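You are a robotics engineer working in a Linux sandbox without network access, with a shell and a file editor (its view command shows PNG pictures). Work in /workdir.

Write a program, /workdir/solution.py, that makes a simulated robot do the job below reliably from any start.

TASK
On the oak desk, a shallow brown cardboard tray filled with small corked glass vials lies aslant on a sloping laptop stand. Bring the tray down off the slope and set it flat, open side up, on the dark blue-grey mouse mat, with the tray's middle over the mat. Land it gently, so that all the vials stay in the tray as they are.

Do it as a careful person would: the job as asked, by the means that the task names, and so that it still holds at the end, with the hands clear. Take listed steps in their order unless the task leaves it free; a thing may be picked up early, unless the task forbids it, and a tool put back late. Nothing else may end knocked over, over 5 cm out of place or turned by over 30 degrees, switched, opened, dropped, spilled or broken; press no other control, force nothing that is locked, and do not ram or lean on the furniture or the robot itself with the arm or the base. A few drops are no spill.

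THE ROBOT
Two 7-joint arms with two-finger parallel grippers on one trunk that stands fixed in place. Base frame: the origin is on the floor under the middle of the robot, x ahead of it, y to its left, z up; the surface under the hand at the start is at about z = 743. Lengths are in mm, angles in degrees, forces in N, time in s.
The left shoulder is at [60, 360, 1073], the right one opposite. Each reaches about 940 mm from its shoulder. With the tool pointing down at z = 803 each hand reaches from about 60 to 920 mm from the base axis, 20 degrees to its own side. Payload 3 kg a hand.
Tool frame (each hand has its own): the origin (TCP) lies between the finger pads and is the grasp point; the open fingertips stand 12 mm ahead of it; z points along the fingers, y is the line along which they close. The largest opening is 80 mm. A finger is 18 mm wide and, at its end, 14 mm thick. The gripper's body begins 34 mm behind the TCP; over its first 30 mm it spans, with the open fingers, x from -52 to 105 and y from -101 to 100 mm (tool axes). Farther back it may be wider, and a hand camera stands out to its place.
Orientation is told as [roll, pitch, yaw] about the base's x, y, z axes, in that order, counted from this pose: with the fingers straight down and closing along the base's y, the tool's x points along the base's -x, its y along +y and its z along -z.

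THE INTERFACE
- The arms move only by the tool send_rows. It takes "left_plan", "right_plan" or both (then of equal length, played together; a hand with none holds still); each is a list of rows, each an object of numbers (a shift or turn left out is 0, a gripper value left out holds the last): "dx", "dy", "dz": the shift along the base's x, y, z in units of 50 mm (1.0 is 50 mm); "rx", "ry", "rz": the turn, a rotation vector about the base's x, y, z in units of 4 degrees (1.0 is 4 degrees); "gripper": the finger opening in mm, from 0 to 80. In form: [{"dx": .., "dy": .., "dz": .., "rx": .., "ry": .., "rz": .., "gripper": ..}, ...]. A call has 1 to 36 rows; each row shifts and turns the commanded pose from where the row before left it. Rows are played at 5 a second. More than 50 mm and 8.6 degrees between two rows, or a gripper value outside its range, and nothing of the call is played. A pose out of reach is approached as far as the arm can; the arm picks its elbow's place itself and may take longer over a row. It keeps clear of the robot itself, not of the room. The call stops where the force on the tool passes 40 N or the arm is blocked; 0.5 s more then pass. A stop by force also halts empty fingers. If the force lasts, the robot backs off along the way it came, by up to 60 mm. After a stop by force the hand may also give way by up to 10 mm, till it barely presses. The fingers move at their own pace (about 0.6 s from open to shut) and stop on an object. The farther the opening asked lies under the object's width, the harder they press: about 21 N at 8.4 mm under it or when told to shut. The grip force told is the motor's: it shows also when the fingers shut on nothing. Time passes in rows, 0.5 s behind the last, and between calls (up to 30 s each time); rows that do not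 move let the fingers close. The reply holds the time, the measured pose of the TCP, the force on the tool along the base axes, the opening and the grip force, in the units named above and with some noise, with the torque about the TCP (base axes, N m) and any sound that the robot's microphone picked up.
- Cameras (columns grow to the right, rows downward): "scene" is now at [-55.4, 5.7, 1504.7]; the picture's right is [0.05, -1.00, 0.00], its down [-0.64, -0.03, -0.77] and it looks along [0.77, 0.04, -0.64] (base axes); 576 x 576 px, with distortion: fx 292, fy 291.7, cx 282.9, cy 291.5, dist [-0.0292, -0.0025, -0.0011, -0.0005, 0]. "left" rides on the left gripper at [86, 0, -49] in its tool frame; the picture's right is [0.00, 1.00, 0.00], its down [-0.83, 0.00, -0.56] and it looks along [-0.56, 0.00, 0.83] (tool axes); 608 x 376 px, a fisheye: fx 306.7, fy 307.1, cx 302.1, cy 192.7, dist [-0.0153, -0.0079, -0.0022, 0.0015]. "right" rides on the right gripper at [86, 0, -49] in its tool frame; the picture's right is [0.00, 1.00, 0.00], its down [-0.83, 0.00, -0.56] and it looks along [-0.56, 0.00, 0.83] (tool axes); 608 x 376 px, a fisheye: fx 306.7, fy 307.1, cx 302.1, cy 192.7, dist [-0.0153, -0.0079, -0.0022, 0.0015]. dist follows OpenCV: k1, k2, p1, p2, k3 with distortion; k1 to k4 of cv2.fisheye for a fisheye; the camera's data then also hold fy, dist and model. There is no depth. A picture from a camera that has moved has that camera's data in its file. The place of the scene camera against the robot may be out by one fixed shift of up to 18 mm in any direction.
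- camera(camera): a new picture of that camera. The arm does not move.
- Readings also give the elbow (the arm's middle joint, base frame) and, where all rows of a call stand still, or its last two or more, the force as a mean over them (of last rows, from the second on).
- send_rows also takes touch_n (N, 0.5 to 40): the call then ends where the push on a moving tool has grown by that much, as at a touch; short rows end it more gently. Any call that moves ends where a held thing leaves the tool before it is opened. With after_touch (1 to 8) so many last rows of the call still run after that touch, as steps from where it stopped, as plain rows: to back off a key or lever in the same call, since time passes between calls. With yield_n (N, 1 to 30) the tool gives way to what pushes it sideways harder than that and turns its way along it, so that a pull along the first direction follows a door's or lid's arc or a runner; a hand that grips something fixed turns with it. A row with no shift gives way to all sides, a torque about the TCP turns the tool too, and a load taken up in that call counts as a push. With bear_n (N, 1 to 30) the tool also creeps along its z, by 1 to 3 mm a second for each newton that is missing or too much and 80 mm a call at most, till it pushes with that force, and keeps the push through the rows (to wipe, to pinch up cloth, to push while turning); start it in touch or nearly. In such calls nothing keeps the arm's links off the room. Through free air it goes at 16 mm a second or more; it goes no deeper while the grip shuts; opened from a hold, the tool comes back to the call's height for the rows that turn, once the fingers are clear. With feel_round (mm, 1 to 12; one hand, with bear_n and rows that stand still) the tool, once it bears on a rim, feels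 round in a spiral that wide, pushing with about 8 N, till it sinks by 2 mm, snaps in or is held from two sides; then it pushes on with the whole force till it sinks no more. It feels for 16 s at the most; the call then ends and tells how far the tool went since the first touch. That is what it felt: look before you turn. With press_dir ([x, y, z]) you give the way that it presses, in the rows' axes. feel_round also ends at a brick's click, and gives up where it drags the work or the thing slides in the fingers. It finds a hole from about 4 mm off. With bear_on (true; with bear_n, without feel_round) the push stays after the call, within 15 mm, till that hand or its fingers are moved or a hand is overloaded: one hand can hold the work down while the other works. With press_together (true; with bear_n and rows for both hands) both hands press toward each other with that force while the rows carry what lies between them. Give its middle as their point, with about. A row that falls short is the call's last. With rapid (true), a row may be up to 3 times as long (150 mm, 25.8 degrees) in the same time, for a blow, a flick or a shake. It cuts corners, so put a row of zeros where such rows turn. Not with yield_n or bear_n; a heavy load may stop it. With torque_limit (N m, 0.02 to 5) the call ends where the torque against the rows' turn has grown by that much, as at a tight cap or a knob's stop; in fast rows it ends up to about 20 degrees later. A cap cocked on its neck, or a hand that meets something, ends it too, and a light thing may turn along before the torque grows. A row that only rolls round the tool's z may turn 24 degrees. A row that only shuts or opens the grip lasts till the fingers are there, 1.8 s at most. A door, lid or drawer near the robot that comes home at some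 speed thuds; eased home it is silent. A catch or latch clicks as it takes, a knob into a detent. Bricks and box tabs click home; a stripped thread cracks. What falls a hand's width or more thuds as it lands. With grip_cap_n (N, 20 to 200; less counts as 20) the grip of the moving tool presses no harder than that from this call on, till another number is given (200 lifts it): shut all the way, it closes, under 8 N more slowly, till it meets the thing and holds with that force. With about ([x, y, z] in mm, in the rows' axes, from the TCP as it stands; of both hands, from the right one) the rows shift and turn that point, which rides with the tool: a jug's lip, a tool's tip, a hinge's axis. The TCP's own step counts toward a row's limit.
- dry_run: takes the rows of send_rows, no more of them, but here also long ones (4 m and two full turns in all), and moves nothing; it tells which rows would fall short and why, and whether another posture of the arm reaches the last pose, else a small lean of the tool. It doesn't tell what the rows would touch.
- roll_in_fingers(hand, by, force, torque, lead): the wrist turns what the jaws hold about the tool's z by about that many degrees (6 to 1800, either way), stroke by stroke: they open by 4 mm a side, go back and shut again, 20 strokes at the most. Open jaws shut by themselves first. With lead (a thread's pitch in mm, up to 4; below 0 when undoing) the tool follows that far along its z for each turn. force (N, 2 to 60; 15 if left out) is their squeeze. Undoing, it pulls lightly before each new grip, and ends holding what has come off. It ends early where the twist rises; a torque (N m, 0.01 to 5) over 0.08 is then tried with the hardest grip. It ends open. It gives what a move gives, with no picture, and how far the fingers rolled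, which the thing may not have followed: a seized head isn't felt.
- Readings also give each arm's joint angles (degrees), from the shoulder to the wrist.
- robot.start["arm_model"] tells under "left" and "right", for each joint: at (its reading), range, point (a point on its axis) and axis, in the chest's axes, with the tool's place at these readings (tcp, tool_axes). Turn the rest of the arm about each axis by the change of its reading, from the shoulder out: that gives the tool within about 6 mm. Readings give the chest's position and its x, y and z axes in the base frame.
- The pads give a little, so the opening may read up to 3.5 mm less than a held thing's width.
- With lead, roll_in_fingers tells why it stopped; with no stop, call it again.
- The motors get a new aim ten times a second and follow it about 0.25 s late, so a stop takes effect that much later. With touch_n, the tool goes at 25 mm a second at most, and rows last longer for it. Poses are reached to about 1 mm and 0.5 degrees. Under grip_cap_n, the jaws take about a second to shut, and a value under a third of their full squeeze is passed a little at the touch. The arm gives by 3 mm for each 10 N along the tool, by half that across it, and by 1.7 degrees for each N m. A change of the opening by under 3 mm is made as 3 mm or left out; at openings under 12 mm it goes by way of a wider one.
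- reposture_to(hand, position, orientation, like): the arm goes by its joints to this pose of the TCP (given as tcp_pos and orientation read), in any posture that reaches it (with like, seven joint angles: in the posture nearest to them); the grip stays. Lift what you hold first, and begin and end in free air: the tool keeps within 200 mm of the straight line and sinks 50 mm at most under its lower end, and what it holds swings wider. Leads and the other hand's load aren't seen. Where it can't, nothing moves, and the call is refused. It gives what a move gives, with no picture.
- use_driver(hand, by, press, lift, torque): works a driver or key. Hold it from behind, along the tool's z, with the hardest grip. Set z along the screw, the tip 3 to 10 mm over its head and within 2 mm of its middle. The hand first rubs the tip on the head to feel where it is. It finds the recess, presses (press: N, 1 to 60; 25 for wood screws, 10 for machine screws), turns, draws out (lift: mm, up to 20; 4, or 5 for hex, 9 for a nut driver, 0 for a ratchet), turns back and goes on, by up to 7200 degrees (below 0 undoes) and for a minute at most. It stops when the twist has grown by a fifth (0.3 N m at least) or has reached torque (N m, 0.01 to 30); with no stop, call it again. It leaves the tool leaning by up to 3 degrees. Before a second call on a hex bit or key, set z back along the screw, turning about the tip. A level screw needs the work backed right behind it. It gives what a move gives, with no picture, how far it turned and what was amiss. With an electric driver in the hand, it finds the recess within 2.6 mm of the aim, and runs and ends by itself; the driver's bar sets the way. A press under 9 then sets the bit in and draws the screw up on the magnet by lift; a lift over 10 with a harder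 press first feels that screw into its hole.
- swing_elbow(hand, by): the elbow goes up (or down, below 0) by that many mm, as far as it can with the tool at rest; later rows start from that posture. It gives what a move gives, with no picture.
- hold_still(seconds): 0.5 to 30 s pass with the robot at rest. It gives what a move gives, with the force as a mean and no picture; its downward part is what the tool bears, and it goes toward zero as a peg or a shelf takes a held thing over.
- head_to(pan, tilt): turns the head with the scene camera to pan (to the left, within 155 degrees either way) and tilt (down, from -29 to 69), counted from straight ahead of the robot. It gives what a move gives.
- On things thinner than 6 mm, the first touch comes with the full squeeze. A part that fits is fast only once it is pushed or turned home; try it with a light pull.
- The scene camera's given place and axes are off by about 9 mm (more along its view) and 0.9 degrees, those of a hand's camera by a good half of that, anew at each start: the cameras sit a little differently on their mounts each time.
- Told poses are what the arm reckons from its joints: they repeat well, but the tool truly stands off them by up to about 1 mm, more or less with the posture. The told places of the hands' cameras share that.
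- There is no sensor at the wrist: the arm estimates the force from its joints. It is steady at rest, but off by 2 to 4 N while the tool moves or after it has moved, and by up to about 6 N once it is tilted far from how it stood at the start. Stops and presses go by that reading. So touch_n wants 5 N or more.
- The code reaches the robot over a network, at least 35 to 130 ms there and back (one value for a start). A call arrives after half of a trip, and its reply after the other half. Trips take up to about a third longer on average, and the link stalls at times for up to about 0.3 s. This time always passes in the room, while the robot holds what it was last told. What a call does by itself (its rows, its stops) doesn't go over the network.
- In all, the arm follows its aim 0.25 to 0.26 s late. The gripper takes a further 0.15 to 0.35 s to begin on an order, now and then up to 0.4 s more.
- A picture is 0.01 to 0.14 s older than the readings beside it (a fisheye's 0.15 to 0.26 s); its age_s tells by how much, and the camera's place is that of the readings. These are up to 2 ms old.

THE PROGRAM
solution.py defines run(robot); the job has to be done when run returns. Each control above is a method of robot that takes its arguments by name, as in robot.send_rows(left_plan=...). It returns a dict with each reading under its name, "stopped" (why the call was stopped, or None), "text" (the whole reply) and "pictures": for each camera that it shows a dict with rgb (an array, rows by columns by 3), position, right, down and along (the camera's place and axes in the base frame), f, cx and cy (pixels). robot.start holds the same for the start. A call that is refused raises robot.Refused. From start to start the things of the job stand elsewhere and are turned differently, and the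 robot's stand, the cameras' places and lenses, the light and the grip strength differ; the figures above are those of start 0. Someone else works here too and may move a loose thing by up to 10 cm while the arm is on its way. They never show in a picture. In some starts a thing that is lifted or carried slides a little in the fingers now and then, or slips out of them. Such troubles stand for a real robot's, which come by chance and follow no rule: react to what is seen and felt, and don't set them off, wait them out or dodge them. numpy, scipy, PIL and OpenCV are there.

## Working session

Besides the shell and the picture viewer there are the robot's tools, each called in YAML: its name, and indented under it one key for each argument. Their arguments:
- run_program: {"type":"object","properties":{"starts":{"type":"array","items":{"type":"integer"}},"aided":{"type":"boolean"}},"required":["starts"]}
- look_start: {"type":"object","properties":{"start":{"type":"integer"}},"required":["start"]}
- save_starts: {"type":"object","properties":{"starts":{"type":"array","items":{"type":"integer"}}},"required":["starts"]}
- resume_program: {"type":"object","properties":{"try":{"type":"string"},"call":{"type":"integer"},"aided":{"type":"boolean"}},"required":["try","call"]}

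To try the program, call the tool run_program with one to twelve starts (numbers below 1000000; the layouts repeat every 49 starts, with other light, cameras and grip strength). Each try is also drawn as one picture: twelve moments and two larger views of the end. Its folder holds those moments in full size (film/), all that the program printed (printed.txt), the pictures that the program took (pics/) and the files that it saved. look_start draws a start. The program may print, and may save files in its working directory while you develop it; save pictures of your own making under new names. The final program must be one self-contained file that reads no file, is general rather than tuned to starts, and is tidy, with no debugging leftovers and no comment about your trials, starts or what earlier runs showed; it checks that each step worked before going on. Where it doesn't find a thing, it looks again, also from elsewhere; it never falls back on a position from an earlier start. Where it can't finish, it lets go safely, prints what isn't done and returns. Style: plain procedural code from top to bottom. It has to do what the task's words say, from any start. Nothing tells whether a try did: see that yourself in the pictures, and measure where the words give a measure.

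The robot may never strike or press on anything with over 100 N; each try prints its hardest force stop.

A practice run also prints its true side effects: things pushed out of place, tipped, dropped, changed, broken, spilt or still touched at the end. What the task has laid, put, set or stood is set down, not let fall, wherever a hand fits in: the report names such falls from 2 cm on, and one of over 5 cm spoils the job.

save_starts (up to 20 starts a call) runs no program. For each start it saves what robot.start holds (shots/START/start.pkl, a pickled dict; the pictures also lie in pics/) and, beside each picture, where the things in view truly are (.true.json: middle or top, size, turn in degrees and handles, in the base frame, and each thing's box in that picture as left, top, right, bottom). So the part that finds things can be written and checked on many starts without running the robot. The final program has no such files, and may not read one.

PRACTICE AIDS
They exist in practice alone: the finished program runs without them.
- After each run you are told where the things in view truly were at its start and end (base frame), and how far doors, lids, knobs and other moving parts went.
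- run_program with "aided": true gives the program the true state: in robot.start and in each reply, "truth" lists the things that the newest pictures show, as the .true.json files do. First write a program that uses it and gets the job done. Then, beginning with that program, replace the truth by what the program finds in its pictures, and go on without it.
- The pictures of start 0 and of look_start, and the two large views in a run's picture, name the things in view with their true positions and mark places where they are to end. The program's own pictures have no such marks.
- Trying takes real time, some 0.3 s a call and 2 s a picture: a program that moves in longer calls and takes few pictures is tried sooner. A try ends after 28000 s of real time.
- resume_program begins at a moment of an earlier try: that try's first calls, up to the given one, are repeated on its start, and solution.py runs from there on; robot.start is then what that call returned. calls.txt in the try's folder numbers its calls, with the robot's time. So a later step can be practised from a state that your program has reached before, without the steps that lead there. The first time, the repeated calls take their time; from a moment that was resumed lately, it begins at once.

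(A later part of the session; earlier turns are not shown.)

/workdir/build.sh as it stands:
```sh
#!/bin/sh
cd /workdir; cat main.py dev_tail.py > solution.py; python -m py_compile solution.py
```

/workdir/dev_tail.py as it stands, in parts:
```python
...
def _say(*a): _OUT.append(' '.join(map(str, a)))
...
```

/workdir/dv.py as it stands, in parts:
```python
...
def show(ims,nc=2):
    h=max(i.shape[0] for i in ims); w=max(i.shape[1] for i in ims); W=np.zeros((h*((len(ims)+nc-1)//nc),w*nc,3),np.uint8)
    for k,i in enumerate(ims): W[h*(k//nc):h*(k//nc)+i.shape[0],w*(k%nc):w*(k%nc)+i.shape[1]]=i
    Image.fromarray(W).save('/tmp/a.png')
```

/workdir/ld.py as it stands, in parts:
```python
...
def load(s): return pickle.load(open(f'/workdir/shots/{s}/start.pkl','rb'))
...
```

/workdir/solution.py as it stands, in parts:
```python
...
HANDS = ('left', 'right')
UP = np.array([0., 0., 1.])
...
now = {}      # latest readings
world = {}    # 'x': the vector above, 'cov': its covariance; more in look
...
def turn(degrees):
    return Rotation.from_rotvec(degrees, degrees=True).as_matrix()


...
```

run_program:
  starts: [490,491,492,493,494,495,496,497,498,499,500,501]

```text
start 490: the program ran to its end; ended at 130 s after 66 calls; force stops 0; side effects: none; picture: runs/027_start490/film.png
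truly, at the start (base frame, mm): cardboard tray middle [754.0, 336.0, 853.0], turned -129.0 degrees; mouse mat middle [628.0, 34.0, 744.0], turned -113.0 degrees; desk lamp shade middle [813.0, -250.0, 1057.0], turned to -0.0 degrees (shut -10.0, open 45.0); desk lamp upper arm middle [767.0, -339.0, 1113.0], turned to -0.0 degrees (shut -30.0, open 40.0); corked vial middle [637.0, 368.0, 828.0], turned -128.0 degrees; corked vial middle [607.0, 332.0, 828.0], turned -128.0 degrees; corked vial middle [666.0, 405.0, 828.0], turned -133.0 degrees; desk lamp lower arm middle [768.0, -337.0, 928.0], turned to -0.0 degrees (shut -30.0, open 20.0); corked vial middle [676.0, 326.0, 838.0], turned -154.0 degrees; corked vial middle [693.0, 447.0, 827.0], turned -131.0 degrees; corked vial middle [704.0, 364.0, 838.0], turned -155.0 degrees; corked vial middle [648.0, 289.0, 838.0], turned -154.0 degrees; corked vial middle [736.0, 397.0, 838.0], turned -155.0 degrees; corked vial middle [716.0, 314.0, 845.0], turned -164.0 degrees; corked vial middle [726.0, 477.0, 828.0], turned -133.0 degrees; corked vial middle [753.0, 348.0, 846.0], turned -152.0 degrees
truly, at the end (base frame, mm): cardboard tray middle [610.0, 9.0, 765.0], turned -123.0 degrees
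truly, parts that move: desk lamp shade turns from -10 (shut) to 45 (open) degrees: -0 at the start, -0 to -0 on the way, -0 at the end; desk lamp upper arm turns from -30 (shut) to 40 (open) degrees: -0 at the start, -0 to -0 on the way, -0 at the end; desk lamp lower arm turns from -30 (shut) to 20 (open) degrees: -0 at the start, -0 to -0 on the way, -0 at the end; desk lamp switch turns from 0 (shut) to 50 (open) degrees: -0 at the start, -0 to -0 on the way, -0 at the end
The tray lies flat on the mouse mat.

start 491: the program ran to its end; ended at 110 s after 54 calls; force stops 0; side effects: none; picture: runs/027_start491/film.png
truly, at the start (base frame, mm): cardboard tray middle [732.0, 203.0, 859.0], turned -134.0 degrees; mouse mat middle [505.0, -47.0, 749.0], turned 15.0 degrees; desk lamp shade middle [735.0, -385.0, 1062.0], turned to -0.0 degrees (shut -10.0, open 45.0); corked vial middle [613.0, 251.0, 832.0], turned -140.0 degrees; corked vial middle [599.0, 213.0, 835.0], turned -159.0 degrees; corked vial middle [657.0, 276.0, 834.0], turned -139.0 degrees; corked vial middle [668.0, 167.0, 860.0], turned -134.0 degrees; corked vial middle [636.0, 133.0, 860.0], turned -134.0 degrees; corked vial middle [701.0, 200.0, 860.0], turned -134.0 degrees; corked vial middle [690.0, 309.0, 835.0], turned -139.0 degrees; corked vial middle [734.0, 234.0, 860.0], turned -134.0 degrees; desk lamp upper arm middle [681.0, -469.0, 1118.0], turned to -0.0 degrees (shut -30.0, open 40.0); corked vial middle [715.0, 147.0, 869.0], turned -134.0 degrees; corked vial middle [683.0, 114.0, 869.0], turned -134.0 degrees; wide monitor power button middle [803.0, -285.0, 864.0], slid to -0.0 (shut 0.0, open 3.0); corked vial middle [748.0, 181.0, 869.0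], turned -134.0 degrees
truly, at the end (base frame, mm): cardboard tray middle [501.0, -53.0, 771.0], turned -134.0 degrees; mouse mat middle [505.0, -47.0, 749.0], turned 15.0 degrees; desk lamp upper arm middle [681.0, -469.0, 1118.0], turned to -0.0 degrees (shut -30.0, open 40.0)
truly, parts that move: desk lamp shade turns from -10 (shut) to 45 (open) degrees: -0 at the start, -0 to -0 on the way, -0 at the end; desk lamp upper arm turns from -30 (shut) to 40 (open) degrees: -0 at the start, -0 to -0 on the way, -0 at the end; wide monitor power button slides from 0 (shut) to 3 (open) mm: -0 at the start, -0 to -0 on the way, -0 at the end
The tray lies flat on the mouse mat.

start 492: the program ran to its end; ended at 109 s after 56 calls; force stops 0; side effects: none; picture: runs/027_start492/film.png
truly, at the start (base frame, mm): cardboard tray middle [716.0, 287.0, 850.0], turned -129.0 degrees; mouse mat middle [481.0, 5.0, 741.0], turned -66.0 degrees; corked vial middle [595.0, 256.0, 844.0], turned -130.0 degrees; corked vial middle [627.0, 291.0, 845.0], turned -129.0 degrees; corked vial middle [624.0, 207.0, 854.0], turned -129.0 degrees; corked vial middle [658.0, 328.0, 845.0], turned -129.0 degrees; corked vial middle [654.0, 244.0, 854.0], turned -129.0 degrees; corked vial middle [666.0, 302.0, 849.0], turned -148.0 degrees; corked vial middle [666.0, 157.0, 852.0], turned -105.0 degrees; corked vial middle [659.0, 393.0, 824.0], turned -136.0 degrees; corked vial middle [674.0, 190.0, 863.0], turned -129.0 degrees; corked vial middle [687.0, 257.0, 844.0], turned -158.0 degrees; corked vial middle [697.0, 354.0, 834.0], turned -159.0 degrees; corked vial middle [715.0, 300.0, 843.0], turned -158.0 degrees; corked vial middle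 [727.0, 152.0, 861.0], turned -131.0 degrees; corked vial middle [699.0, 203.0, 851.0], turned -125.0 degrees
truly, at the end (base frame, mm): cardboard tray middle [484.0, 5.0, 763.0], turned -129.0 degrees; mouse mat middle [481.0, 5.0, 741.0], turned -66.0 degrees; desk lamp upper arm middle [724.0, -388.0, 1109.0], turned to -0.0 degrees (shut -30.0, open 40.0)
truly, parts that move: desk lamp upper arm turns from -30 (shut) to 40 (open) degrees: -0 at the start, -0 to -0 on the way, -0 at the end
The tray lies flat on the mouse mat.

start 493: the program ran to its end; ended at 131 s after 67 calls; force stops 0; side effects: none; picture: runs/027_start493/film.png
truly, at the start (base frame, mm): cardboard tray middle [888.0, 381.0, 861.0], turned -136.0 degrees; mouse mat middle [621.0, 179.0, 752.0], turned -145.0 degrees; corked vial middle [764.0, 368.0, 853.0], turned -136.0 degrees; corked vial middle [797.0, 401.0, 853.0], turned -136.0 degrees; corked vial middle [788.0, 315.0, 863.0], turned -136.0 degrees; corked vial middle [831.0, 433.0, 853.0], turned -137.0 degrees; corked vial middle [822.0, 348.0, 863.0], turned -136.0 degrees; corked vial middle [866.0, 465.0, 853.0], turned -137.0 degrees; corked vial middle [855.0, 382.0, 863.0], turned -137.0 degrees
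truly, at the end (base frame, mm): cardboard tray middle [611.0, 165.0, 774.0], turned -136.0 degrees
truly, parts that move: desk lamp shade turns from -10 (shut) to 45 (open) degrees: -0 at the start, -0 to -0 on the way, -0 at the end
The tray lies flat on the mouse mat.

start 494: the program ran to its end; ended at 131 s after 66 calls; force stops 0; side effects: none; picture: runs/027_start494/film.png
truly, at the start (base frame, mm): cardboard tray middle [814.0, 194.0, 858.0], turned -141.0 degrees; mouse mat middle [499.0, -35.0, 749.0], turned 171.0 degrees; corked vial middle [703.0, 191.0, 852.0], turned -140.0 degrees; corked vial middle [724.0, 237.0, 848.0], turned -136.0 degrees; corked vial middle [720.0, 144.0, 861.0], turned -140.0 degrees; corked vial middle [742.0, 203.0, 844.0], turned -162.0 degrees; desk lamp shade middle [751.0, -391.0, 1062.0], turned to -0.0 degrees (shut -10.0, open 45.0); corked vial middle [767.0, 244.0, 852.0], turned -140.0 degrees; corked vial middle [774.0, 76.0, 876.0], turned -135.0 degrees; corked vial middle [785.0, 196.0, 861.0], turned -141.0 degrees; corked vial middle [763.0, 117.0, 869.0], turned -141.0 degrees; corked vial middle [800.0, 270.0, 852.0], turned -140.0 degrees; desk lamp upper arm middle [688.0, -469.0, 1118.0], turned to -0.0 degrees (shut -30.0, open 40.0); corked vial middle [795.0, 144.0, 869.0], turned -141.0 degrees; corked vial middle [817.0, 223.0, 861.0], turned -141.0 degrees; corked vial middle [798.0, 118.0, 873.0], turned -147.0 degrees
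truly, at the end (base frame, mm): cardboard tray middle [499.0, -36.0, 771.0], turned -140.0 degrees; mouse mat middle [499.0, -35.0, 749.0], turned 171.0 degrees; desk lamp upper arm middle [688.0, -469.0, 1118.0], turned to -0.0 degrees (shut -30.0, open 40.0)
truly, parts that move: desk lamp shade turns from -10 (shut) to 45 (open) degrees: -0 at the start, -0 to -0 on the way, -0 at the end; desk lamp upper arm turns from -30 (shut) to 40 (open) degrees: -0 at the start, -0 to -0 on the way, -0 at the end
The tray lies flat on the mouse mat.

start 495: the program ran to its end; ended at 134 s after 68 calls; force stops 0; side effects: none; picture: runs/027_start495/film.png
truly, at the start (base frame, mm): cardboard tray middle [874.0, 408.0, 864.0], turned -134.0 degrees; mouse mat middle [645.0, 55.0, 755.0], turned -37.0 degrees; desk lamp lower arm middle [823.0, -262.0, 939.0], turned to -0.0 degrees (shut -30.0, open 20.0); desk lamp shade middle [876.0, -180.0, 1068.0], turned to -0.0 degrees (shut -10.0, open 45.0); corked vial middle [752.0, 402.0, 857.0], turned -135.0 degrees; desk lamp switch middle [804.0, -201.0, 792.0], turned to -0.0 degrees (shut 0.0, open 50.0); corked vial middle [783.0, 348.0, 868.0], turned -134.0 degrees; corked vial middle [782.0, 432.0, 857.0], turned -133.0 degrees; corked vial middle [813.0, 379.0, 868.0], turned -134.0 degrees; inkjet printer power button middle [694.0, -416.0, 819.0], slid to -0.0 (shut 0.0, open 3.0); corked vial middle [813.0, 461.0, 857.0], turned -135.0 degrees; desk lamp middle [844.0, -241.0, 779.0], turned -134.0 degrees; wide monitor power button middle [944.0, -80.0, 870.0], slid to -0.0 (shut 0.0, open 3.0); corked vial middle [833.0, 323.0, 877.0], turned -134.0 degrees; corked vial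 middle [841.0, 410.0, 867.0], turned -134.0 degrees; corked vial middle [842.0, 492.0, 857.0], turned -134.0 degrees
truly, at the end (base frame, mm): cardboard tray middle [647.0, 55.0, 777.0], turned -133.0 degrees; mouse mat middle [645.0, 55.0, 755.0], turned -37.0 degrees
truly, parts that move: desk lamp lower arm turns from -30 (shut) to 20 (open) degrees: -0 at the start, -0 to -0 on the way, -0 at the end; desk lamp shade turns from -10 (shut) to 45 (open) degrees: -0 at the start, -0 to -0 on the way, -0 at the end; desk lamp switch turns from 0 (shut) to 50 (open) degrees: -0 at the start, -0 to -0 on the way, -0 at the end; inkjet printer power button slides from 0 (shut) to 3 (open) mm: -0 at the start, -0 to -0 on the way, -0 at the end; wide monitor power button slides from 0 (shut) to 3 (open) mm: -0 at the start, -0 to -0 on the way, -0 at the end
The tray lies flat on the mouse mat.

start 496: the program ran to its end; ended at 114 s after 53 calls; force stops 0; side effects: none; picture: runs/027_start496/film.png
truly, at the start (base frame, mm): cardboard tray middle [976.0, -262.0, 863.0], turned -174.0 degrees; mouse mat middle [540.0, -297.0, 754.0], turned -91.0 degrees; desk lamp upper arm middle [503.0, -743.0, 1123.0], turned to -0.0 degrees (shut -30.0, open 40.0); corked vial middle [872.0, -161.0, 839.0], turned -180.0 degrees; desk lamp shade middle [599.0, -713.0, 1067.0], turned to -0.0 degrees (shut -10.0, open 45.0); corked vial middle [840.0, -219.0, 849.0], turned -149.0 degrees; desk lamp lower arm middle [506.0, -743.0, 938.0], turned to -0.0 degrees (shut -30.0, open 20.0); corked vial middle [918.0, -158.0, 839.0], turned -179.0 degrees
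truly, at the end (base frame, mm): cardboard tray middle [539.0, -299.0, 776.0], turned -175.0 degrees; desk lamp upper arm middle [503.0, -743.0, 1123.0], turned to -0.0 degrees (shut -30.0, open 40.0); desk lamp shade middle [599.0, -713.0, 1067.0], turned to -0.0 degrees (shut -10.0, open 45.0)
truly, parts that move: desk lamp upper arm turns from -30 (shut) to 40 (open) degrees: -0 at the start, -0 to -0 on the way, -0 at the end; desk lamp shade turns from -10 (shut) to 45 (open) degrees: -0 at the start, -0 to -0 on the way, -0 at the end; desk lamp lower arm turns from -30 (shut) to 20 (open) degrees: -0 at the start, -0 to -0 on the way, -0 at the end
The tray lies flat on the mouse mat.

start 497: the program ran to its end; ended at 113 s after 56 calls; force stops 0; side effects: vial was pushed out of place; picture: runs/027_start497/film.png
truly, at the start (base frame, mm): cardboard tray middle [942.0, -251.0, 856.0], turned -174.0 degrees; mouse mat middle [520.0, -303.0, 747.0], turned -11.0 degrees; desk lamp shade middle [568.0, -705.0, 1059.0], turned to -0.0 degrees (shut -10.0, open 45.0); desk lamp upper arm middle [473.0, -735.0, 1115.0], turned to -0.0 degrees (shut -30.0, open 40.0); desk lamp lower arm middle [475.0, -735.0, 930.0], turned to -0.0 degrees (shut -30.0, open 20.0); desk lamp switch middle [499.0, -676.0, 783.0], turned to -0.0 degrees (shut 0.0, open 50.0); wide monitor power button middle [685.0, -672.0, 861.0], slid to -0.0 (shut 0.0, open 3.0); desk lamp middle [505.0, -732.0, 770.0], turned -174.0 degrees; inkjet printer power button middle [278.0, -771.0, 810.0], slid to -0.0 (shut 0.0, open 3.0)
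truly, at the end (base frame, mm): cardboard tray middle [520.0, -305.0, 768.0], turned -164.0 degrees; desk lamp upper arm middle [473.0, -735.0, 1115.0], turned to -0.0 degrees (shut -30.0, open 40.0); desk lamp shade middle [568.0, -705.0, 1059.0], turned to -0.0 degrees (shut -10.0, open 45.0)
truly, parts that move: desk lamp shade turns from -10 (shut) to 45 (open) degrees: -0 at the start, -0 to -0 on the way, -0 at the end; desk lamp upper arm turns from -30 (shut) to 40 (open) degrees: -0 at the start, -0 to -0 on the way, -0 at the end; desk lamp lower arm turns from -30 (shut) to 20 (open) degrees: -0 at the start, -0 to -0 on the way, -0 at the end; desk lamp switch turns from 0 (shut) to 50 (open) degrees: -0 at the start, -0 to -0 on the way, -0 at the end; wide monitor power button slides from 0 (shut) to 3 (open) mm: -0 at the start, -0 to -0 on the way, -0 at the end; inkjet printer power button slides from 0 (shut) to 3 (open) mm: -0 at the start, -0 to -0 on the way, -0 at the end
The tray lies flat on the mouse mat.

start 498: the program ran to its end; ended at 133 s after 67 calls; force stops 0; side effects: none; picture: runs/027_start498/film.png
truly, at the start (base frame, mm): cardboard tray middle [766.0, 302.0, 861.0], turned -132.0 degrees; mouse mat middle [519.0, -20.0, 751.0], turned 163.0 degrees; corked vial middle [621.0, 300.0, 835.0], turned -138.0 degrees; corked vial middle [652.0, 337.0, 835.0], turned -138.0 degrees; corked vial middle [670.0, 225.0, 864.0], turned -132.0 degrees; corked vial middle [683.0, 363.0, 836.0], turned -127.0 degrees; corked vial middle [702.0, 261.0, 864.0], turned -132.0 degrees; corked vial middle [735.0, 297.0, 864.0], turned -132.0 degrees; corked vial middle [724.0, 409.0, 836.0], turned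 -147.0 degrees; corked vial middle [718.0, 208.0, 873.0], turned -132.0 degrees; corked vial middle [750.0, 244.0, 873.0], turned -132.0 degrees; corked vial middle [767.0, 333.0, 864.0], turned -132.0 degrees; corked vial middle [750.0, 444.0, 835.0], turned -136.0 degrees; corked vial middle [737.0, 165.0, 880.0], turned -129.0 degrees; corked vial middle [783.0, 280.0, 873.0], turned -132.0 degrees; laptop stand middle [740.0, 325.0, 802.0], turned -132.0 degrees
truly, at the end (base frame, mm): cardboard tray middle [520.0, -21.0, 773.0], turned -131.0 degrees; mouse mat middle [519.0, -20.0, 751.0], turned 163.0 degrees; desk lamp upper arm middle [745.0, -372.0, 1119.0], turned to -0.0 degrees (shut -30.0, open 40.0)
truly, parts that move: desk lamp upper arm turns from -30 (shut) to 40 (open) degrees: -0 at the start, -0 to -0 on the way, -0 at the end
The tray lies flat on the mouse mat.

start 499: the program ran to its end; ended at 104 s after 55 calls; force stops 0; side effects: vial was pushed out of place; picture: runs/027_start499/film.png
truly, at the start (base frame, mm): cardboard tray middle [692.0, 296.0, 851.0], turned -129.0 degrees; mouse mat middle [432.0, 28.0, 741.0], turned 129.0 degrees; corked vial middle [544.0, 289.0, 826.0], turned -133.0 degrees; corked vial middle [575.0, 326.0, 826.0], turned -133.0 degrees; corked vial middle [606.0, 363.0, 826.0], turned -133.0 degrees; desk lamp shade middle [753.0, -289.0, 1054.0], turned to -0.0 degrees (shut -10.0, open 45.0); corked vial middle [635.0, 401.0, 826.0], turned -133.0 degrees; corked vial middle [630.0, 252.0, 856.0], turned -128.0 degrees; corked vial middle [600.0, 214.0, 856.0], turned -128.0 degrees; corked vial middle [659.0, 290.0, 856.0], turned -128.0 degrees; corked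 vial middle [663.0, 440.0, 826.0], turned -133.0 degrees; corked vial middle [689.0, 327.0, 856.0], turned -128.0 degrees; wide monitor power button middle [811.0, -183.0, 856.0], slid to -0.0 (shut 0.0, open 3.0); corked vial middle [700.0, 387.0, 850.0], turned -141.0 degrees; corked vial middle [680.0, 237.0, 864.0], turned -129.0 degrees; corked vial middle [650.0, 198.0, 864.0], turned -128.0 degrees
truly, at the end (base frame, mm): cardboard tray middle [450.0, 2.0, 764.0], turned -139.0 degrees; desk lamp upper arm middle [708.0, -379.0, 1110.0], turned to -0.0 degrees (shut -30.0, open 40.0)
truly, parts that move: desk lamp shade turns from -10 (shut) to 45 (open) degrees: -0 at the start, -0 to -0 on the way, -0 at the end; wide monitor power button slides from 0 (shut) to 3 (open) mm: -0 at the start, -0 to -0 on the way, -0 at the end; desk lamp upper arm turns from -30 (shut) to 40 (open) degrees: -0 at the start, -0 to -0 on the way, -0 at the end
The tray lies flat on the mouse mat.

start 500: the program ran to its end; ended at 111 s after 58 calls; force stops 0; side effects: none; picture: runs/027_start500/film.png
truly, at the start (base frame, mm): cardboard tray middle [728.0, 169.0, 852.0], turned -94.0 degrees; mouse mat middle [753.0, -184.0, 744.0], turned 3.0 degrees; corked vial middle [655.0, 259.0, 844.0], turned -93.0 degrees; corked vial middle [651.0, 214.0, 844.0], turned -93.0 degrees; corked vial middle [658.0, 303.0, 844.0], turned -93.0 degrees; corked vial middle [648.0, 170.0, 844.0], turned -93.0 degrees; corked vial middle [645.0, 126.0, 844.0], turned -93.0 degrees; corked vial middle [711.0, 237.0, 854.0], turned -94.0 degrees; corked vial middle [714.0, 281.0, 854.0], turned -94.0 degrees; corked vial middle [708.0, 192.0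, 854.0], turned -94.0 degrees; corked vial middle [704.0, 148.0, 854.0], turned -94.0 degrees; corked vial middle [642.0, 81.0, 844.0], turned -93.0 degrees; corked vial middle [701.0, 104.0, 854.0], turned -94.0 degrees; corked vial middle [765.0, 251.0, 864.0], turned -94.0 degrees; corked vial middle [761.0, 206.0, 864.0], turned -94.0 degrees; corked vial middle [768.0, 295.0, 864.0], turned -94.0 degrees
truly, at the end (base frame, mm): cardboard tray middle [755.0, -181.0, 764.0], turned -94.0 degrees
The tray lies flat on the mouse mat.

start 501: the program ran to its end; ended at 133 s after 69 calls; force stops 0; side effects: none; picture: runs/027_start501/film.png
truly, at the start (base frame, mm): cardboard tray middle [905.0, 391.0, 857.0], turned -136.0 degrees; mouse mat middle [753.0, 55.0, 747.0], turned -45.0 degrees; desk lamp shade middle [892.0, -197.0, 1060.0], turned to -0.0 degrees (shut -10.0, open 45.0); desk lamp lower arm middle [837.0, -278.0, 931.0], turned to -0.0 degrees (shut -30.0, open 20.0); corked vial middle [767.0, 413.0, 832.0], turned -162.0 degrees; corked vial middle [793.0, 356.0, 842.0], turned -161.0 degrees; corked vial middle [788.0, 450.0, 829.0], turned -138.0 degrees; desk lamp switch middle [820.0, -217.0, 783.0], turned to -0.0 degrees (shut 0.0, open 50.0); corked vial middle [827.0, 391.0, 842.0], turned -162.0 degrees
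truly, at the end (base frame, mm): cardboard tray middle [729.0, 32.0, 769.0], turned -144.0 degrees
truly, parts that move: desk lamp shade turns from -10 (shut) to 45 (open) degrees: -0 at the start, -0 to -0 on the way, -0 at the end; desk lamp lower arm turns from -30 (shut) to 20 (open) degrees: -0 at the start, -0 to -0 on the way, -0 at the end; desk lamp switch turns from 0 (shut) to 50 (open) degrees: -0 at the start, -0 to -0 on the way, -0 at the end; inkjet printer power button slides from 0 (shut) to 3 (open) mm: -0 at the start, -0 to -0 on the way, -0 at the end
The tray lies flat on the mouse mat.
```

```bash
cd /workdir && cp main.py exp/main_027.py; ls runs/027_start499/pics/*.png | tr '\n' ' '; cat vials.py | head -30; python - <<'E'
import json,glob,numpy as np
for n in range(49):
    V={}
    for f in glob.glob('shots/%d/pics/*.true.json'%n):
        d=json.load(open(f)); d=d if isinstance(d,list) else d.get('things',d)
        for t in d:
            if t['name']=='corked vial': V[tuple(t['centre'])]=t
    print(n,len(V),sorted(round(t['tilt']) for t in V.values() if 13<t['tilt']<65),end=' | ')
print(t)
E
```

```text
runs/027_start499/pics/000_left.png runs/027_start499/pics/000_right.png runs/027_start499/pics/000_scene.png runs/027_start499/pics/004_scene.png runs/027_start499/pics/007_left.png runs/027_start499/pics/011_right.png runs/027_start499/pics/016_right.png runs/027_start499/pics/018_right.png runs/027_start499/pics/025_left.png runs/027_start499/pics/027_left.png runs/027_start499/pics/032_scene.png runs/027_start499/pics/033_right.png runs/027_start499/pics/037_scene.png runs/027_start499/pics/038_right.png runs/027_start499/pics/039_left.png runs/027_start499/pics/066_left.png runs/027_start499/pics/067_right.png runs/027_start499/pics/070_scene.png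 import sys; sys.path.insert(0,'/workdir')
from dv import *
exec(open('dev_tail.py').read().split('def _true')[1].split('def _griperr')[0].join(['def _true','']))
def rel(tr):
    c,T,s=_true(tr); y=[t for t in tr if t['name']=='cardboard tray'][0]['yaw']
    return np.array([np.r_[(v['centre']-c)@T,(v['yaw']-y+180)%360-180,v['tilt']] for v in tr if v['name']=='corked vial'])
for r in sys.argv[1:]:
    L=[p for p in log(r) if p['truth'] and _true(p['truth'])]; A=np.vstack([rel(t).reshape(-1,5) for t in [pickle.load(open('runs/'+r+'/log.pkl','rb'))[-1]['start']['truth']]+[p['truth'] for p in L[:3]]])
    for p in L[3:]:
        B=rel(p['truth'])
        if not len(B): continue
        D=np.linalg.norm(B[:,None,:2]-A[None,:,:2],axis=2); j=D.argmin(1); d=D.min(1); dy=(B[:,3]-A[j,3]+180)%360-180
        bad=[(A[j[i]].round().astype(int).tolist(),B[i].round().astype(int).tolist()) for i in range(len(B)) if d[i]>5 or abs(dy[i])>12]
        print(r[-3:],p['camera'][0],int(p['t']),len(B),'max %.1f %.0f'%(d.max(),abs(dy).max()),bad[:3])
0 9 [] | 1 11 [] | 2 14 [] | 3 7 [] | 4 10 [] | 5 11 [] | 6 0 [] | 7 2 [] | 8 14 [] | 9 14 [] | 10 14 [] | 11 10 [] | 12 4 [] | 13 14 [] | 14 7 [] | 15 10 [] | 16 13 [] | 17 7 [] | 18 11 [] | 19 11 [] | 20 2 [] | 21 14 [] | 22 9 [] | 23 9 [] | 24 9 [] | 25 9 [] | 26 12 [] | 27 11 [] | 28 11 [] | 29 12 [] | 30 9 [] | 31 1 [] | 32 10 [] | 33 8 [] | 34 7 [] | 35 3 [] | 36 3 [] | 37 10 [] | 38 12 [] | 39 12 [] | 40 13 [] | 41 2 [] | 42 11 [] | 43 14 [] | 44 1 [] | 45 8 [] | 46 9 [] | 47 10 [] | 48 13 [] | {'name': 'desk lamp shade', 'centre': [743.0, -424.0, 1061.0], 'handles': [[747.0, -421.0, 1067.0]], 'moves': 'turns', 'axis': [0.62, -0.79, 0.0], 'pivot': [700.0, -483.0, 1172.0], 'now': -0.0, 'shut_open': [-10.0, 45.0]}
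```

```bash
cd /workdir && ls runs/027_start497/pics/*.png | xargs -n1 basename | tr '\n' ' '; cat > v_.py <<'E'
from dv import *
def g(f,s=1.5):
    return cv2.resize((255*(np.array(Image.open(f).convert('RGB'))/255.)**.6).astype(np.uint8),None,fx=s,fy=s,interpolation=cv2.INTER_CUBIC)[:450]
ims=[]
for r in ('499','497'):
    F=sorted(glob.glob('runs/027_start%s/pics/*_right.png'%r))
    ims+=[g(F[2]),g(F[-1])]
show(ims,2)
E
python v_.py; cat top.py; cat ang.py
```

```text
000_left.png 000_right.png 000_scene.png 004_scene.png 007_left.png 011_right.png 016_right.png 018_right.png 027_left.png 029_left.png 034_scene.png 035_right.png 039_scene.png 040_right.png 041_left.png 068_left.png 069_right.png 072_scene.png import sys; sys.path.insert(0,'/workdir')
from dv import *
def top(x,p,k=1.0):
    c,T=tray_pose(x); A,B=np.meshgrid(np.arange(-190,190,1/k),np.arange(235,-235,-1/k))
    P=c+np.dstack([A,B,0*A-x[8]+16])@T.T; px=project(x,p,P)
    im=sample(np.ascontiguousarray(p['rgb']),px)*in_picture(p,px)[...,None]; return (255*(im/255.)**.7).astype(np.uint8)
if __name__=='__main__':
    ims=[]
    for r in sys.argv[1:]:
        L=log(r); xe=pickle.load(open('runs/'+r+'/log.pkl','rb'))[-1]['x']
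        ims+=[top(L[3]['x'],L[1]),top(L[3]['x'],L[2]),top(xe,L[-1]),top(xe,L[-3])]
    show(ims,4)
import sys; sys.path.insert(0,'/workdir')
from dv import *
def ang(tr):
    t=[t for t in tr if t['name']=='cardboard tray']
    if not t: return None
    t=t[0]; V=[v for v in tr if v['name']=='corked vial' and (v['tilt']<15 or v['tilt']>85)]
    if len(V)<9: return None
    P=(np.array([v['centre'] for v in V])-t['centre'])@turn(UP*t['yaw']); up=np.array([v['tilt']<15 for v in V])
    k=np.linalg.lstsq(np.c_[P[:,:2],up,~up],P[:,2],rcond=None)[0]
    return 'slope %.1f +Xup %.1f'%(np.degrees(np.arctan(k[1])),np.degrees(np.arctan(k[0]))),[v['tilt'] for v in tr if v['name']=='corked vial' and 15<=v['tilt']<60]
for r in sys.argv[1:]:
  print(r,end=': ')
  for p in log(r):
    if p['truth'] and p['camera']=='right' and ang(p['truth']) and len(p['holding'])==2: print(int(p['t']),*ang(p['truth']),end=' | ')
  print()
```

View /tmp/a.png

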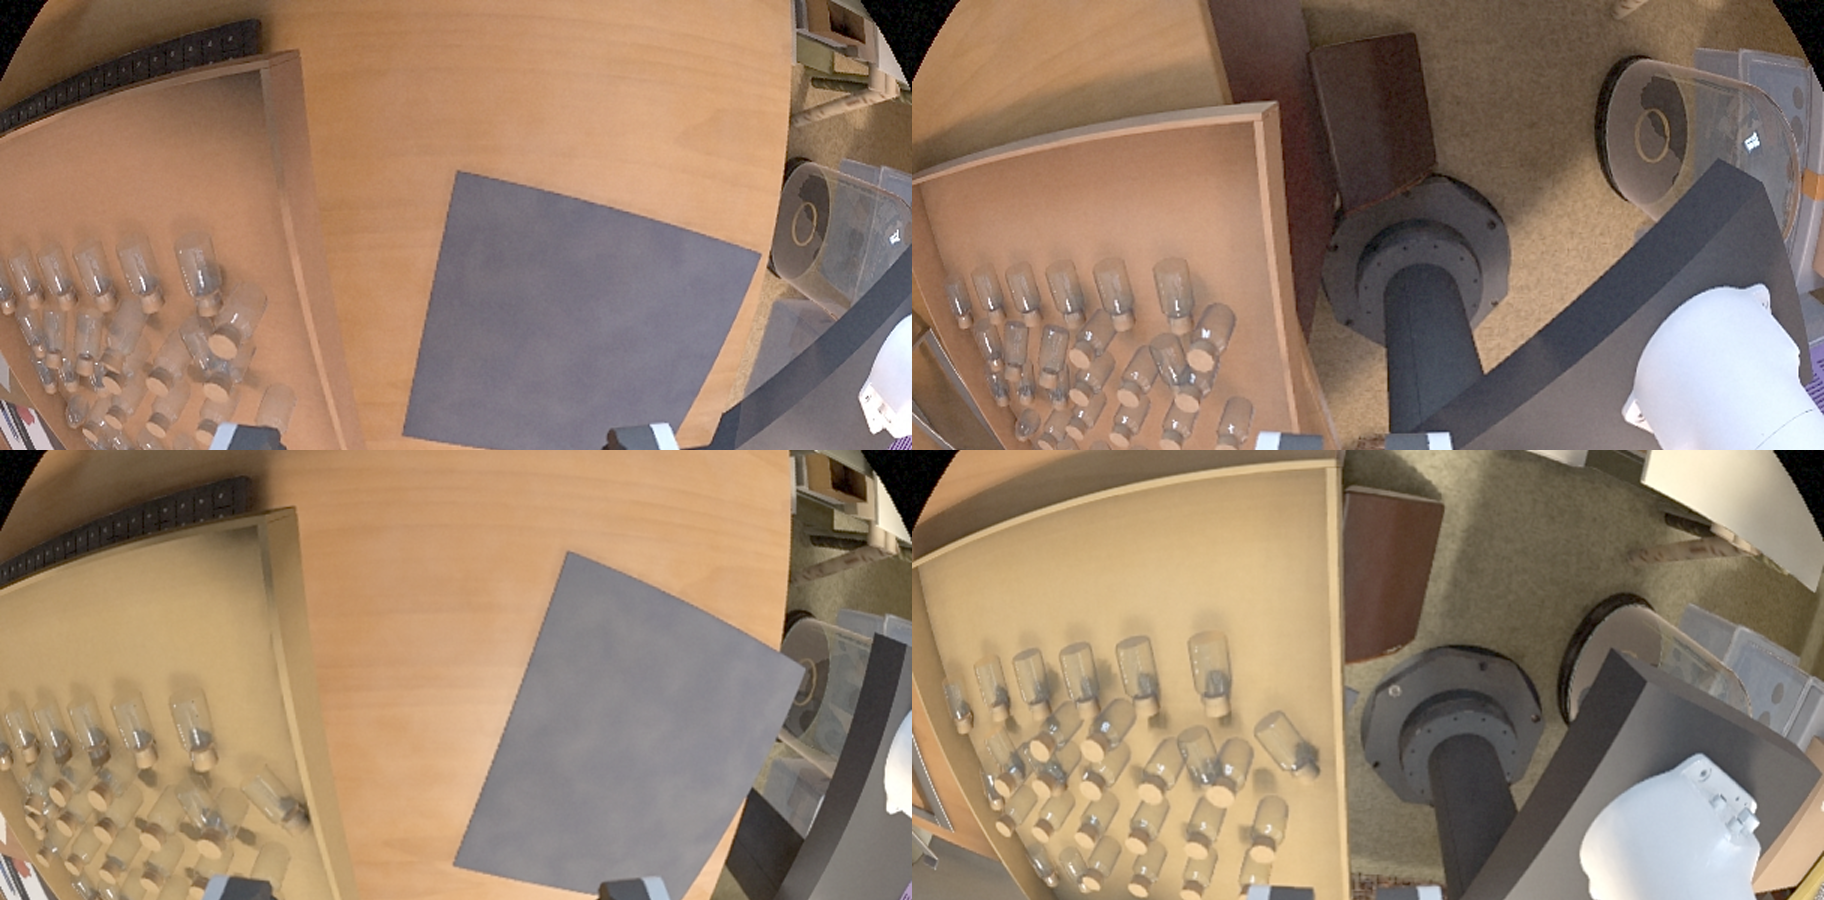

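```bash
cd /workdir && cat > hack3.py <<'E'

def _ang(tr):
    t=[t for t in tr if t['name']=='cardboard tray']
    if not t: return 'no tray'
    t=t[0]; V=[v for v in tr if v['name']=='corked vial' and (v['tilt']<15 or v['tilt']>85)]
    lean=[(v['tilt'],((np.array(v['centre'])-t['centre'])@turn(UP*t['yaw'])).round().astype(int).tolist()) for v in tr if v['name']=='corked vial' and 15<=v['tilt']<70]
    if len(V)<8: return 'tilt %s %s'%(t['tilt'],lean)
    P=(np.array([v['centre'] for v in V])-t['centre'])@turn(UP*t['yaw']); up=np.array([v['tilt']<15 for v in V])
    k=np.linalg.lstsq(np.c_[P[:,:2],up,~up],P[:,2],rcond=None)[0]
    return 'z%d tilt %s slope %.1f +Xup %.1f %s'%(t['centre'][2],t['tilt'],np.degrees(np.arctan(k[1])),np.degrees(np.arctan(k[0])),lean)
_play = play
def play(robot, *a, **kw):
    _play(robot, *a, **kw)
    if 'carried' in world and (holding or world['carried'].any()):
        q = robot.camera(camera='right')
        _say('A t%.0f' % now['t'], _ang(q['truth']), '|', *['%.1f/%.0fN' % (now[h + '_tcp_pos'][2], now[h + '_ft_force'][2]) for h in HANDS], '|', _ang(now.get('truth') or [])[:14])
E
./build.sh; cat hack3.py >> solution.py
```

```text
(no output)
```

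run_program:
  starts: [499]
  aided: true

```text
start 499: the program ran to its end; ended at 103 s after 81 calls; force stops 0; side effects: vial was pushed out of place; vial was pushed out of place; picture: runs/028_start499/film.png
truly, at the start (base frame, mm): cardboard tray middle [692.0, 296.0, 851.0], turned -129.0 degrees; mouse mat middle [432.0, 28.0, 741.0], turned 129.0 degrees; corked vial middle [544.0, 289.0, 826.0], turned -133.0 degrees; corked vial middle [575.0, 326.0, 826.0], turned -133.0 degrees; corked vial middle [606.0, 363.0, 826.0], turned -133.0 degrees; desk lamp shade middle [753.0, -289.0, 1054.0], turned to -0.0 degrees (shut -10.0, open 45.0); corked vial middle [635.0, 401.0, 826.0], turned -133.0 degrees; corked vial middle [630.0, 252.0, 856.0], turned -128.0 degrees; corked vial middle [600.0, 214.0, 856.0], turned -128.0 degrees; corked vial middle [659.0, 290.0, 856.0], turned -128.0 degrees; corked vial middle [663.0, 440.0, 826.0], turned -133.0 degrees; corked vial middle [689.0, 327.0, 856.0], turned -128.0 degrees; wide monitor power button middle [811.0, -183.0, 856.0], slid to -0.0 (shut 0.0, open 3.0); corked vial middle [700.0, 387.0, 850.0], turned -141.0 degrees; corked vial middle [680.0, 237.0, 864.0], turned -129.0 degrees; corked vial middle [650.0, 198.0, 864.0], turned -128.0 degrees
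truly, at the end (base frame, mm): cardboard tray middle [450.0, 2.0, 764.0], turned -139.0 degrees; desk lamp upper arm middle [708.0, -379.0, 1110.0], turned to -0.0 degrees (shut -30.0, open 40.0)
truly, parts that move: desk lamp shade turns from -10 (shut) to 45 (open) degrees: -0 at the start, -0 to -0 on the way, -0 at the end; wide monitor power button slides from 0 (shut) to 3 (open) mm: -0 at the start, -0 to -0 on the way, -0 at the end; desk lamp upper arm turns from -30 (shut) to 40 (open) degrees: -0 at the start, -0 to -0 on the way, -0 at the end
The tray lies flat on the mouse mat.
```

```bash
cd /workdir && grep -v '^track_mat\|^look' runs/028_start499/dev.txt | cut -c1-150
```

```text
track t33 e[0 1 3] y0 s[0 0 1] m[0 1 2] g[-1.   1.7] w4.29 q0.72 sides [[0.7, 0.6, '-', 1.0]] tilt [10.   0.3]
track t35 e[0 0 2] y0 s[ 0 -1  0] m[0 1 1] g[-0.7  1.1] w4.07 q0.77 sides [[0.7, 0.6, '-', 0.9], [0.8, 0.8, '-', '-']] tilt [10.1  0.2]
take t41 right ['side', 133, 1] o4.2/25 F[1.6 0.  0.7]
pull_for t41 0.0
A t45 z851 tilt 10 slope 10.3 +Xup -0.1 [(35, [19, 50, 20])] | 951.9/1N 887.3/1N | z851 tilt 10 s
track t45 e[-1  0  0] y-1 s[0 0 1] m[0 1 1] g[-2.  -1.1] w3.97 q0.68 sides [['-', '-', 0.6, 0.8]] tilt [10.3 -0.2]
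A t47 z851 tilt 10 slope 10.2 +Xup -0.0 [(35, [19, 50, 20])] | 868.4/0N 887.2/2N | z851 tilt 10 s
track t47 e[ 0 -1  2] y-1 s[-1  0  1] m[0 1 1] g[-1.2  1.5] w4.02 q0.67 sides [['-', '-', 0.6, 0.7], ['-', '-', 0.6, 0.8]] tilt [10.4  0.2]
A t50 z851 tilt 10 slope 10.3 +Xup -0.0 [(35, [19, 50, 20])] | 825.8/-2N 887.2/1N | z851 tilt 10 s
take t53 left ['low', -126, 1] o3.9/21 F[-1.4  1.2 -1.8]
A t56 z879 tilt 10 slope 10.1 +Xup 0.1 [] | 853.5/-3N 915.2/-4N | z879 tilt 10 s
landing t56 [10. 30.] spin -10
A t64 z879 tilt 10 slope 9.9 +Xup 0.4 [] | 853.4/-4N 915.3/-4N | z879 tilt 10 s
track t64 e[ 0  0 -1] y-1 s[ 0 -1  0] m[0 0 1] g[-1.3 -1.1] w4.17 q0.70 sides [[0.7, 0.6, '-', '-'], ['-', '-', '-', 0.9]] tilt [ 9.5 -1.3]
A t70 z784 tilt 3 slope 2.8 +Xup -0.8 [] | 787.2/-1N 800.3/-2N | z784 tilt 3 sl
A t72 z782 tilt 3 slope 2.9 +Xup -1.0 [] | 785.5/-2N 798.2/-2N | z782 tilt 3 sl
A t73 z781 tilt 3 slope 2.9 +Xup -1.0 [] | 784.4/-2N 797.3/-3N | z781 tilt 3 sl
A t74 z780 tilt 3 slope 3.0 +Xup -1.1 [] | 782.9/-1N 795.6/-3N | z780 tilt 3 sl
A t75 z778 tilt 3 slope 3.0 +Xup -1.1 [] | 781.1/0N 794.3/-3N | z778 tilt 3 sl
A t76 z776 tilt 3 slope 2.8 +Xup -1.2 [] | 780.0/-3N 792.2/-1N | z776 tilt 3 sl
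A t78 z775 tilt 3 slope 2.7 +Xup -0.9 [] | 778.7/-1N 791.2/-2N | z775 tilt 3 sl
A t79 z773 tilt 3 slope 2.6 +Xup -0.5 [] | 776.9/-1N 790.3/-1N | z773 tilt 3 sl
A t80 z772 tilt 2 slope 2.1 +Xup -0.3 [] | 776.1/-1N 788.4/-1N | z772 tilt 2 sl
A t81 z770 tilt 2 slope 2.0 +Xup -0.1 [] | 774.5/1N 787.2/0N | z770 tilt 2 sl
A t83 z769 tilt 2 slope 1.7 +Xup -0.0 [] | 774.6/4N 785.9/0N | z769 tilt 2 sl
A t84 z768 tilt 2 slope 1.4 +Xup 0.1 [] | 774.9/10N 784.9/2N | z768 tilt 2 sl
A t85 z767 tilt 1 slope 1.1 +Xup 0.2 [] | 775.2/9N 782.8/1N | z767 tilt 1 sl
A t86 z767 tilt 1 slope 1.1 +Xup -0.1 [] | 775.5/9N 781.5/1N | z767 tilt 1 sl
A t87 z766 tilt 1 slope 0.7 +Xup 0.1 [] | 775.6/9N 780.5/1N | z766 tilt 1 sl
A t89 z765 tilt 0 slope 0.2 +Xup 0.1 [] | 775.9/11N 778.3/2N | z765 tilt 0 sl
A t90 z764 tilt 0 slope 0.0 +Xup 0.1 [] | 776.0/12N 777.6/0N | z764 tilt 0 sl
A t91 z764 tilt 0 slope 0.1 +Xup 0.1 [] | 775.8/13N 776.8/5N | z764 tilt 0 sl
feel_down t91 [(0.8, 5, 159), (-0.2, 13, 161)]
A t95 z764 tilt 0 slope -0.0 +Xup -0.0 [] | 832.1/0N 834.3/-1N | z764 tilt 0 sl
A t97 z764 tilt 0 slope 0.0 +Xup -0.0 [] | 947.0/-0N 947.4/0N | z764 tilt 0 sl
A t103 tilt 0 [] | 1279.8/-2N 1280.1/-0N | tilt 0 []
track t103 e[0 1 1] y0 s[0 0 0] m[0 0 1] g[-0.2  2.2] w4.21 q0.82 sides [['-', '-', 0.8, 0.8], [0.8, 0.9, 0.8, '-']] tilt [-0.1 -0.4]
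```

```bash
cd /workdir && sed -n 28,42p runs/028_start499/calls.txt | tr '\n' ';'; cat > v_.py <<'E'
from dv import *
def g(f,box,s=3):
    x0,y0,x1,y1=box
    return cv2.resize((255*(np.array(Image.open(f).convert('RGB'))[y0:y1,x0:x1]/255.)**.6).astype(np.uint8),None,fx=s,fy=s,interpolation=cv2.INTER_CUBIC)
ims=[]
F=sorted(glob.glob('runs/027_start499/pics/*_right.png'))
ims+=[g(f,(0,200,200,376),2) for f in F[3:7]]
F=sorted(glob.glob('runs/028_start499/pics/*_right.png')); print([f[-13:-10] for f in F[6:10]])
ims+=[g(f,(0,200,200,376),2) for f in F[6:10]]
F=sorted(glob.glob('runs/027_start497/pics/*_right.png'))
ims+=[g(f,(0,200,200,376),2) for f in F[3:7]]
show(ims,4)
E
python v_.py
```

```text
28 53.0 s camera;29 56.3 s send_rows;30 56.3 s camera;31 64.5 s send_rows;32 64.5 s camera;33 64.6 s camera;34 64.6 s camera;35 64.7 s camera;36 70.5 s send_rows;37 70.6 s camera;38 71.7 s send_rows;39 71.8 s camera;40 72.9 s send_rows;41 73.0 s camera;42 74.1 s send_rows;['032', '036', '038', '041']
```

View /tmp/a.png

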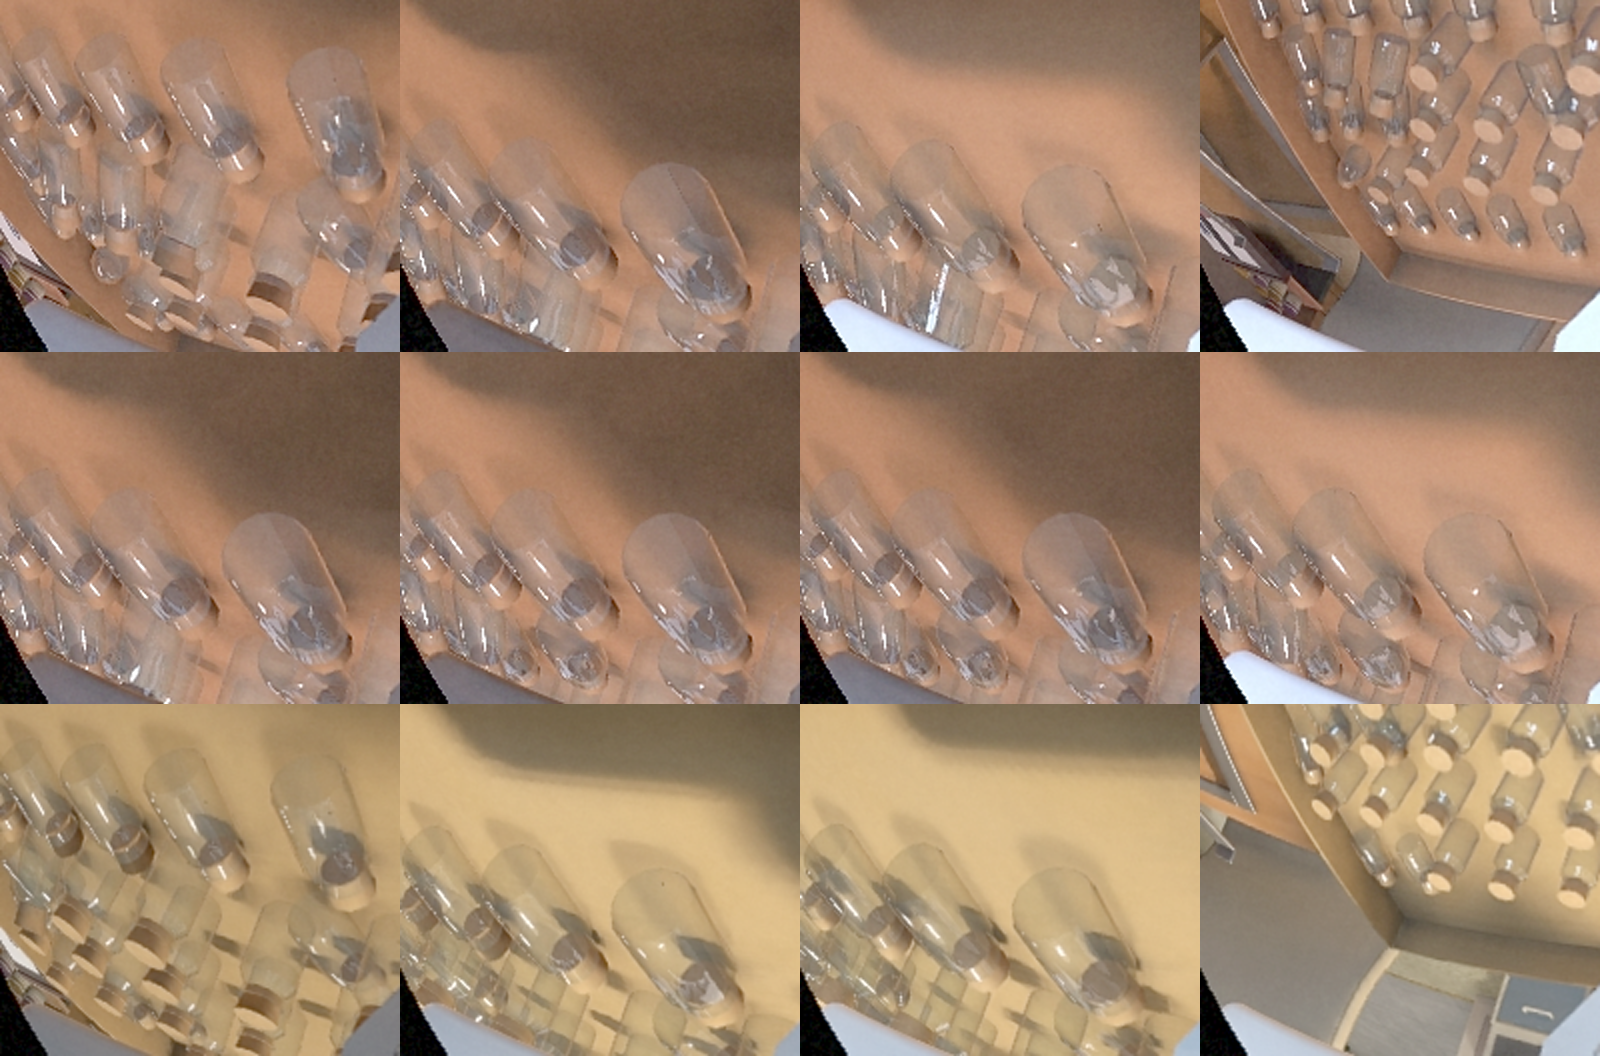

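```bash
cd /workdir
cat > exp/pinchtest.py <<'E'
import numpy as np
from scipy.spatial.transform import Rotation
STAGES=[15.5,12,8.5,5,0]
def run(robot):
    robot.camera(camera='right')
    q=robot.hold_still(seconds=.5)
    lean=lambda q:[v['tilt'] for v in q['truth'] if v['name']=='corked vial' and 15<=v['tilt']<70]
    R=Rotation.from_euler('xyz',q['left_orientation'],degrees=True).as_matrix(); y=R[:,1]; p0=np.array(q['left_tcp_pos'])
    def s(q): return '%.1f/%.0fN,y%.1f,F%.0f%s'%(q['left_opening'],q['left_grasp_force'],(q['left_tcp_pos']-p0)@y,q['left_ft_force']@y,lean(q))
    at=0
    for off in (0,1,-1,2,-2,3,-3):
        d=y*(off-(q['left_tcp_pos']-p0)@y)/50
        q=robot.send_rows(left_plan=[dict(dx=d[0],dy=d[1],dz=d[2]),{},{}]); out=[]
        for g in STAGES:
            q=robot.send_rows(left_plan=[dict(gripper=g)],grip_cap_n=20); out.append(s(q))
        q=robot.send_rows(left_plan=[dict(gripper=0)],grip_cap_n=50); out.append(s(q))
        q=robot.send_rows(left_plan=[dict(gripper=22)]); out.append(s(q))
        print(off,*out[-5:])
        if not lean(q): break
E
cp exp/pinchtest.py solution.py
```

```text
(no output)
```

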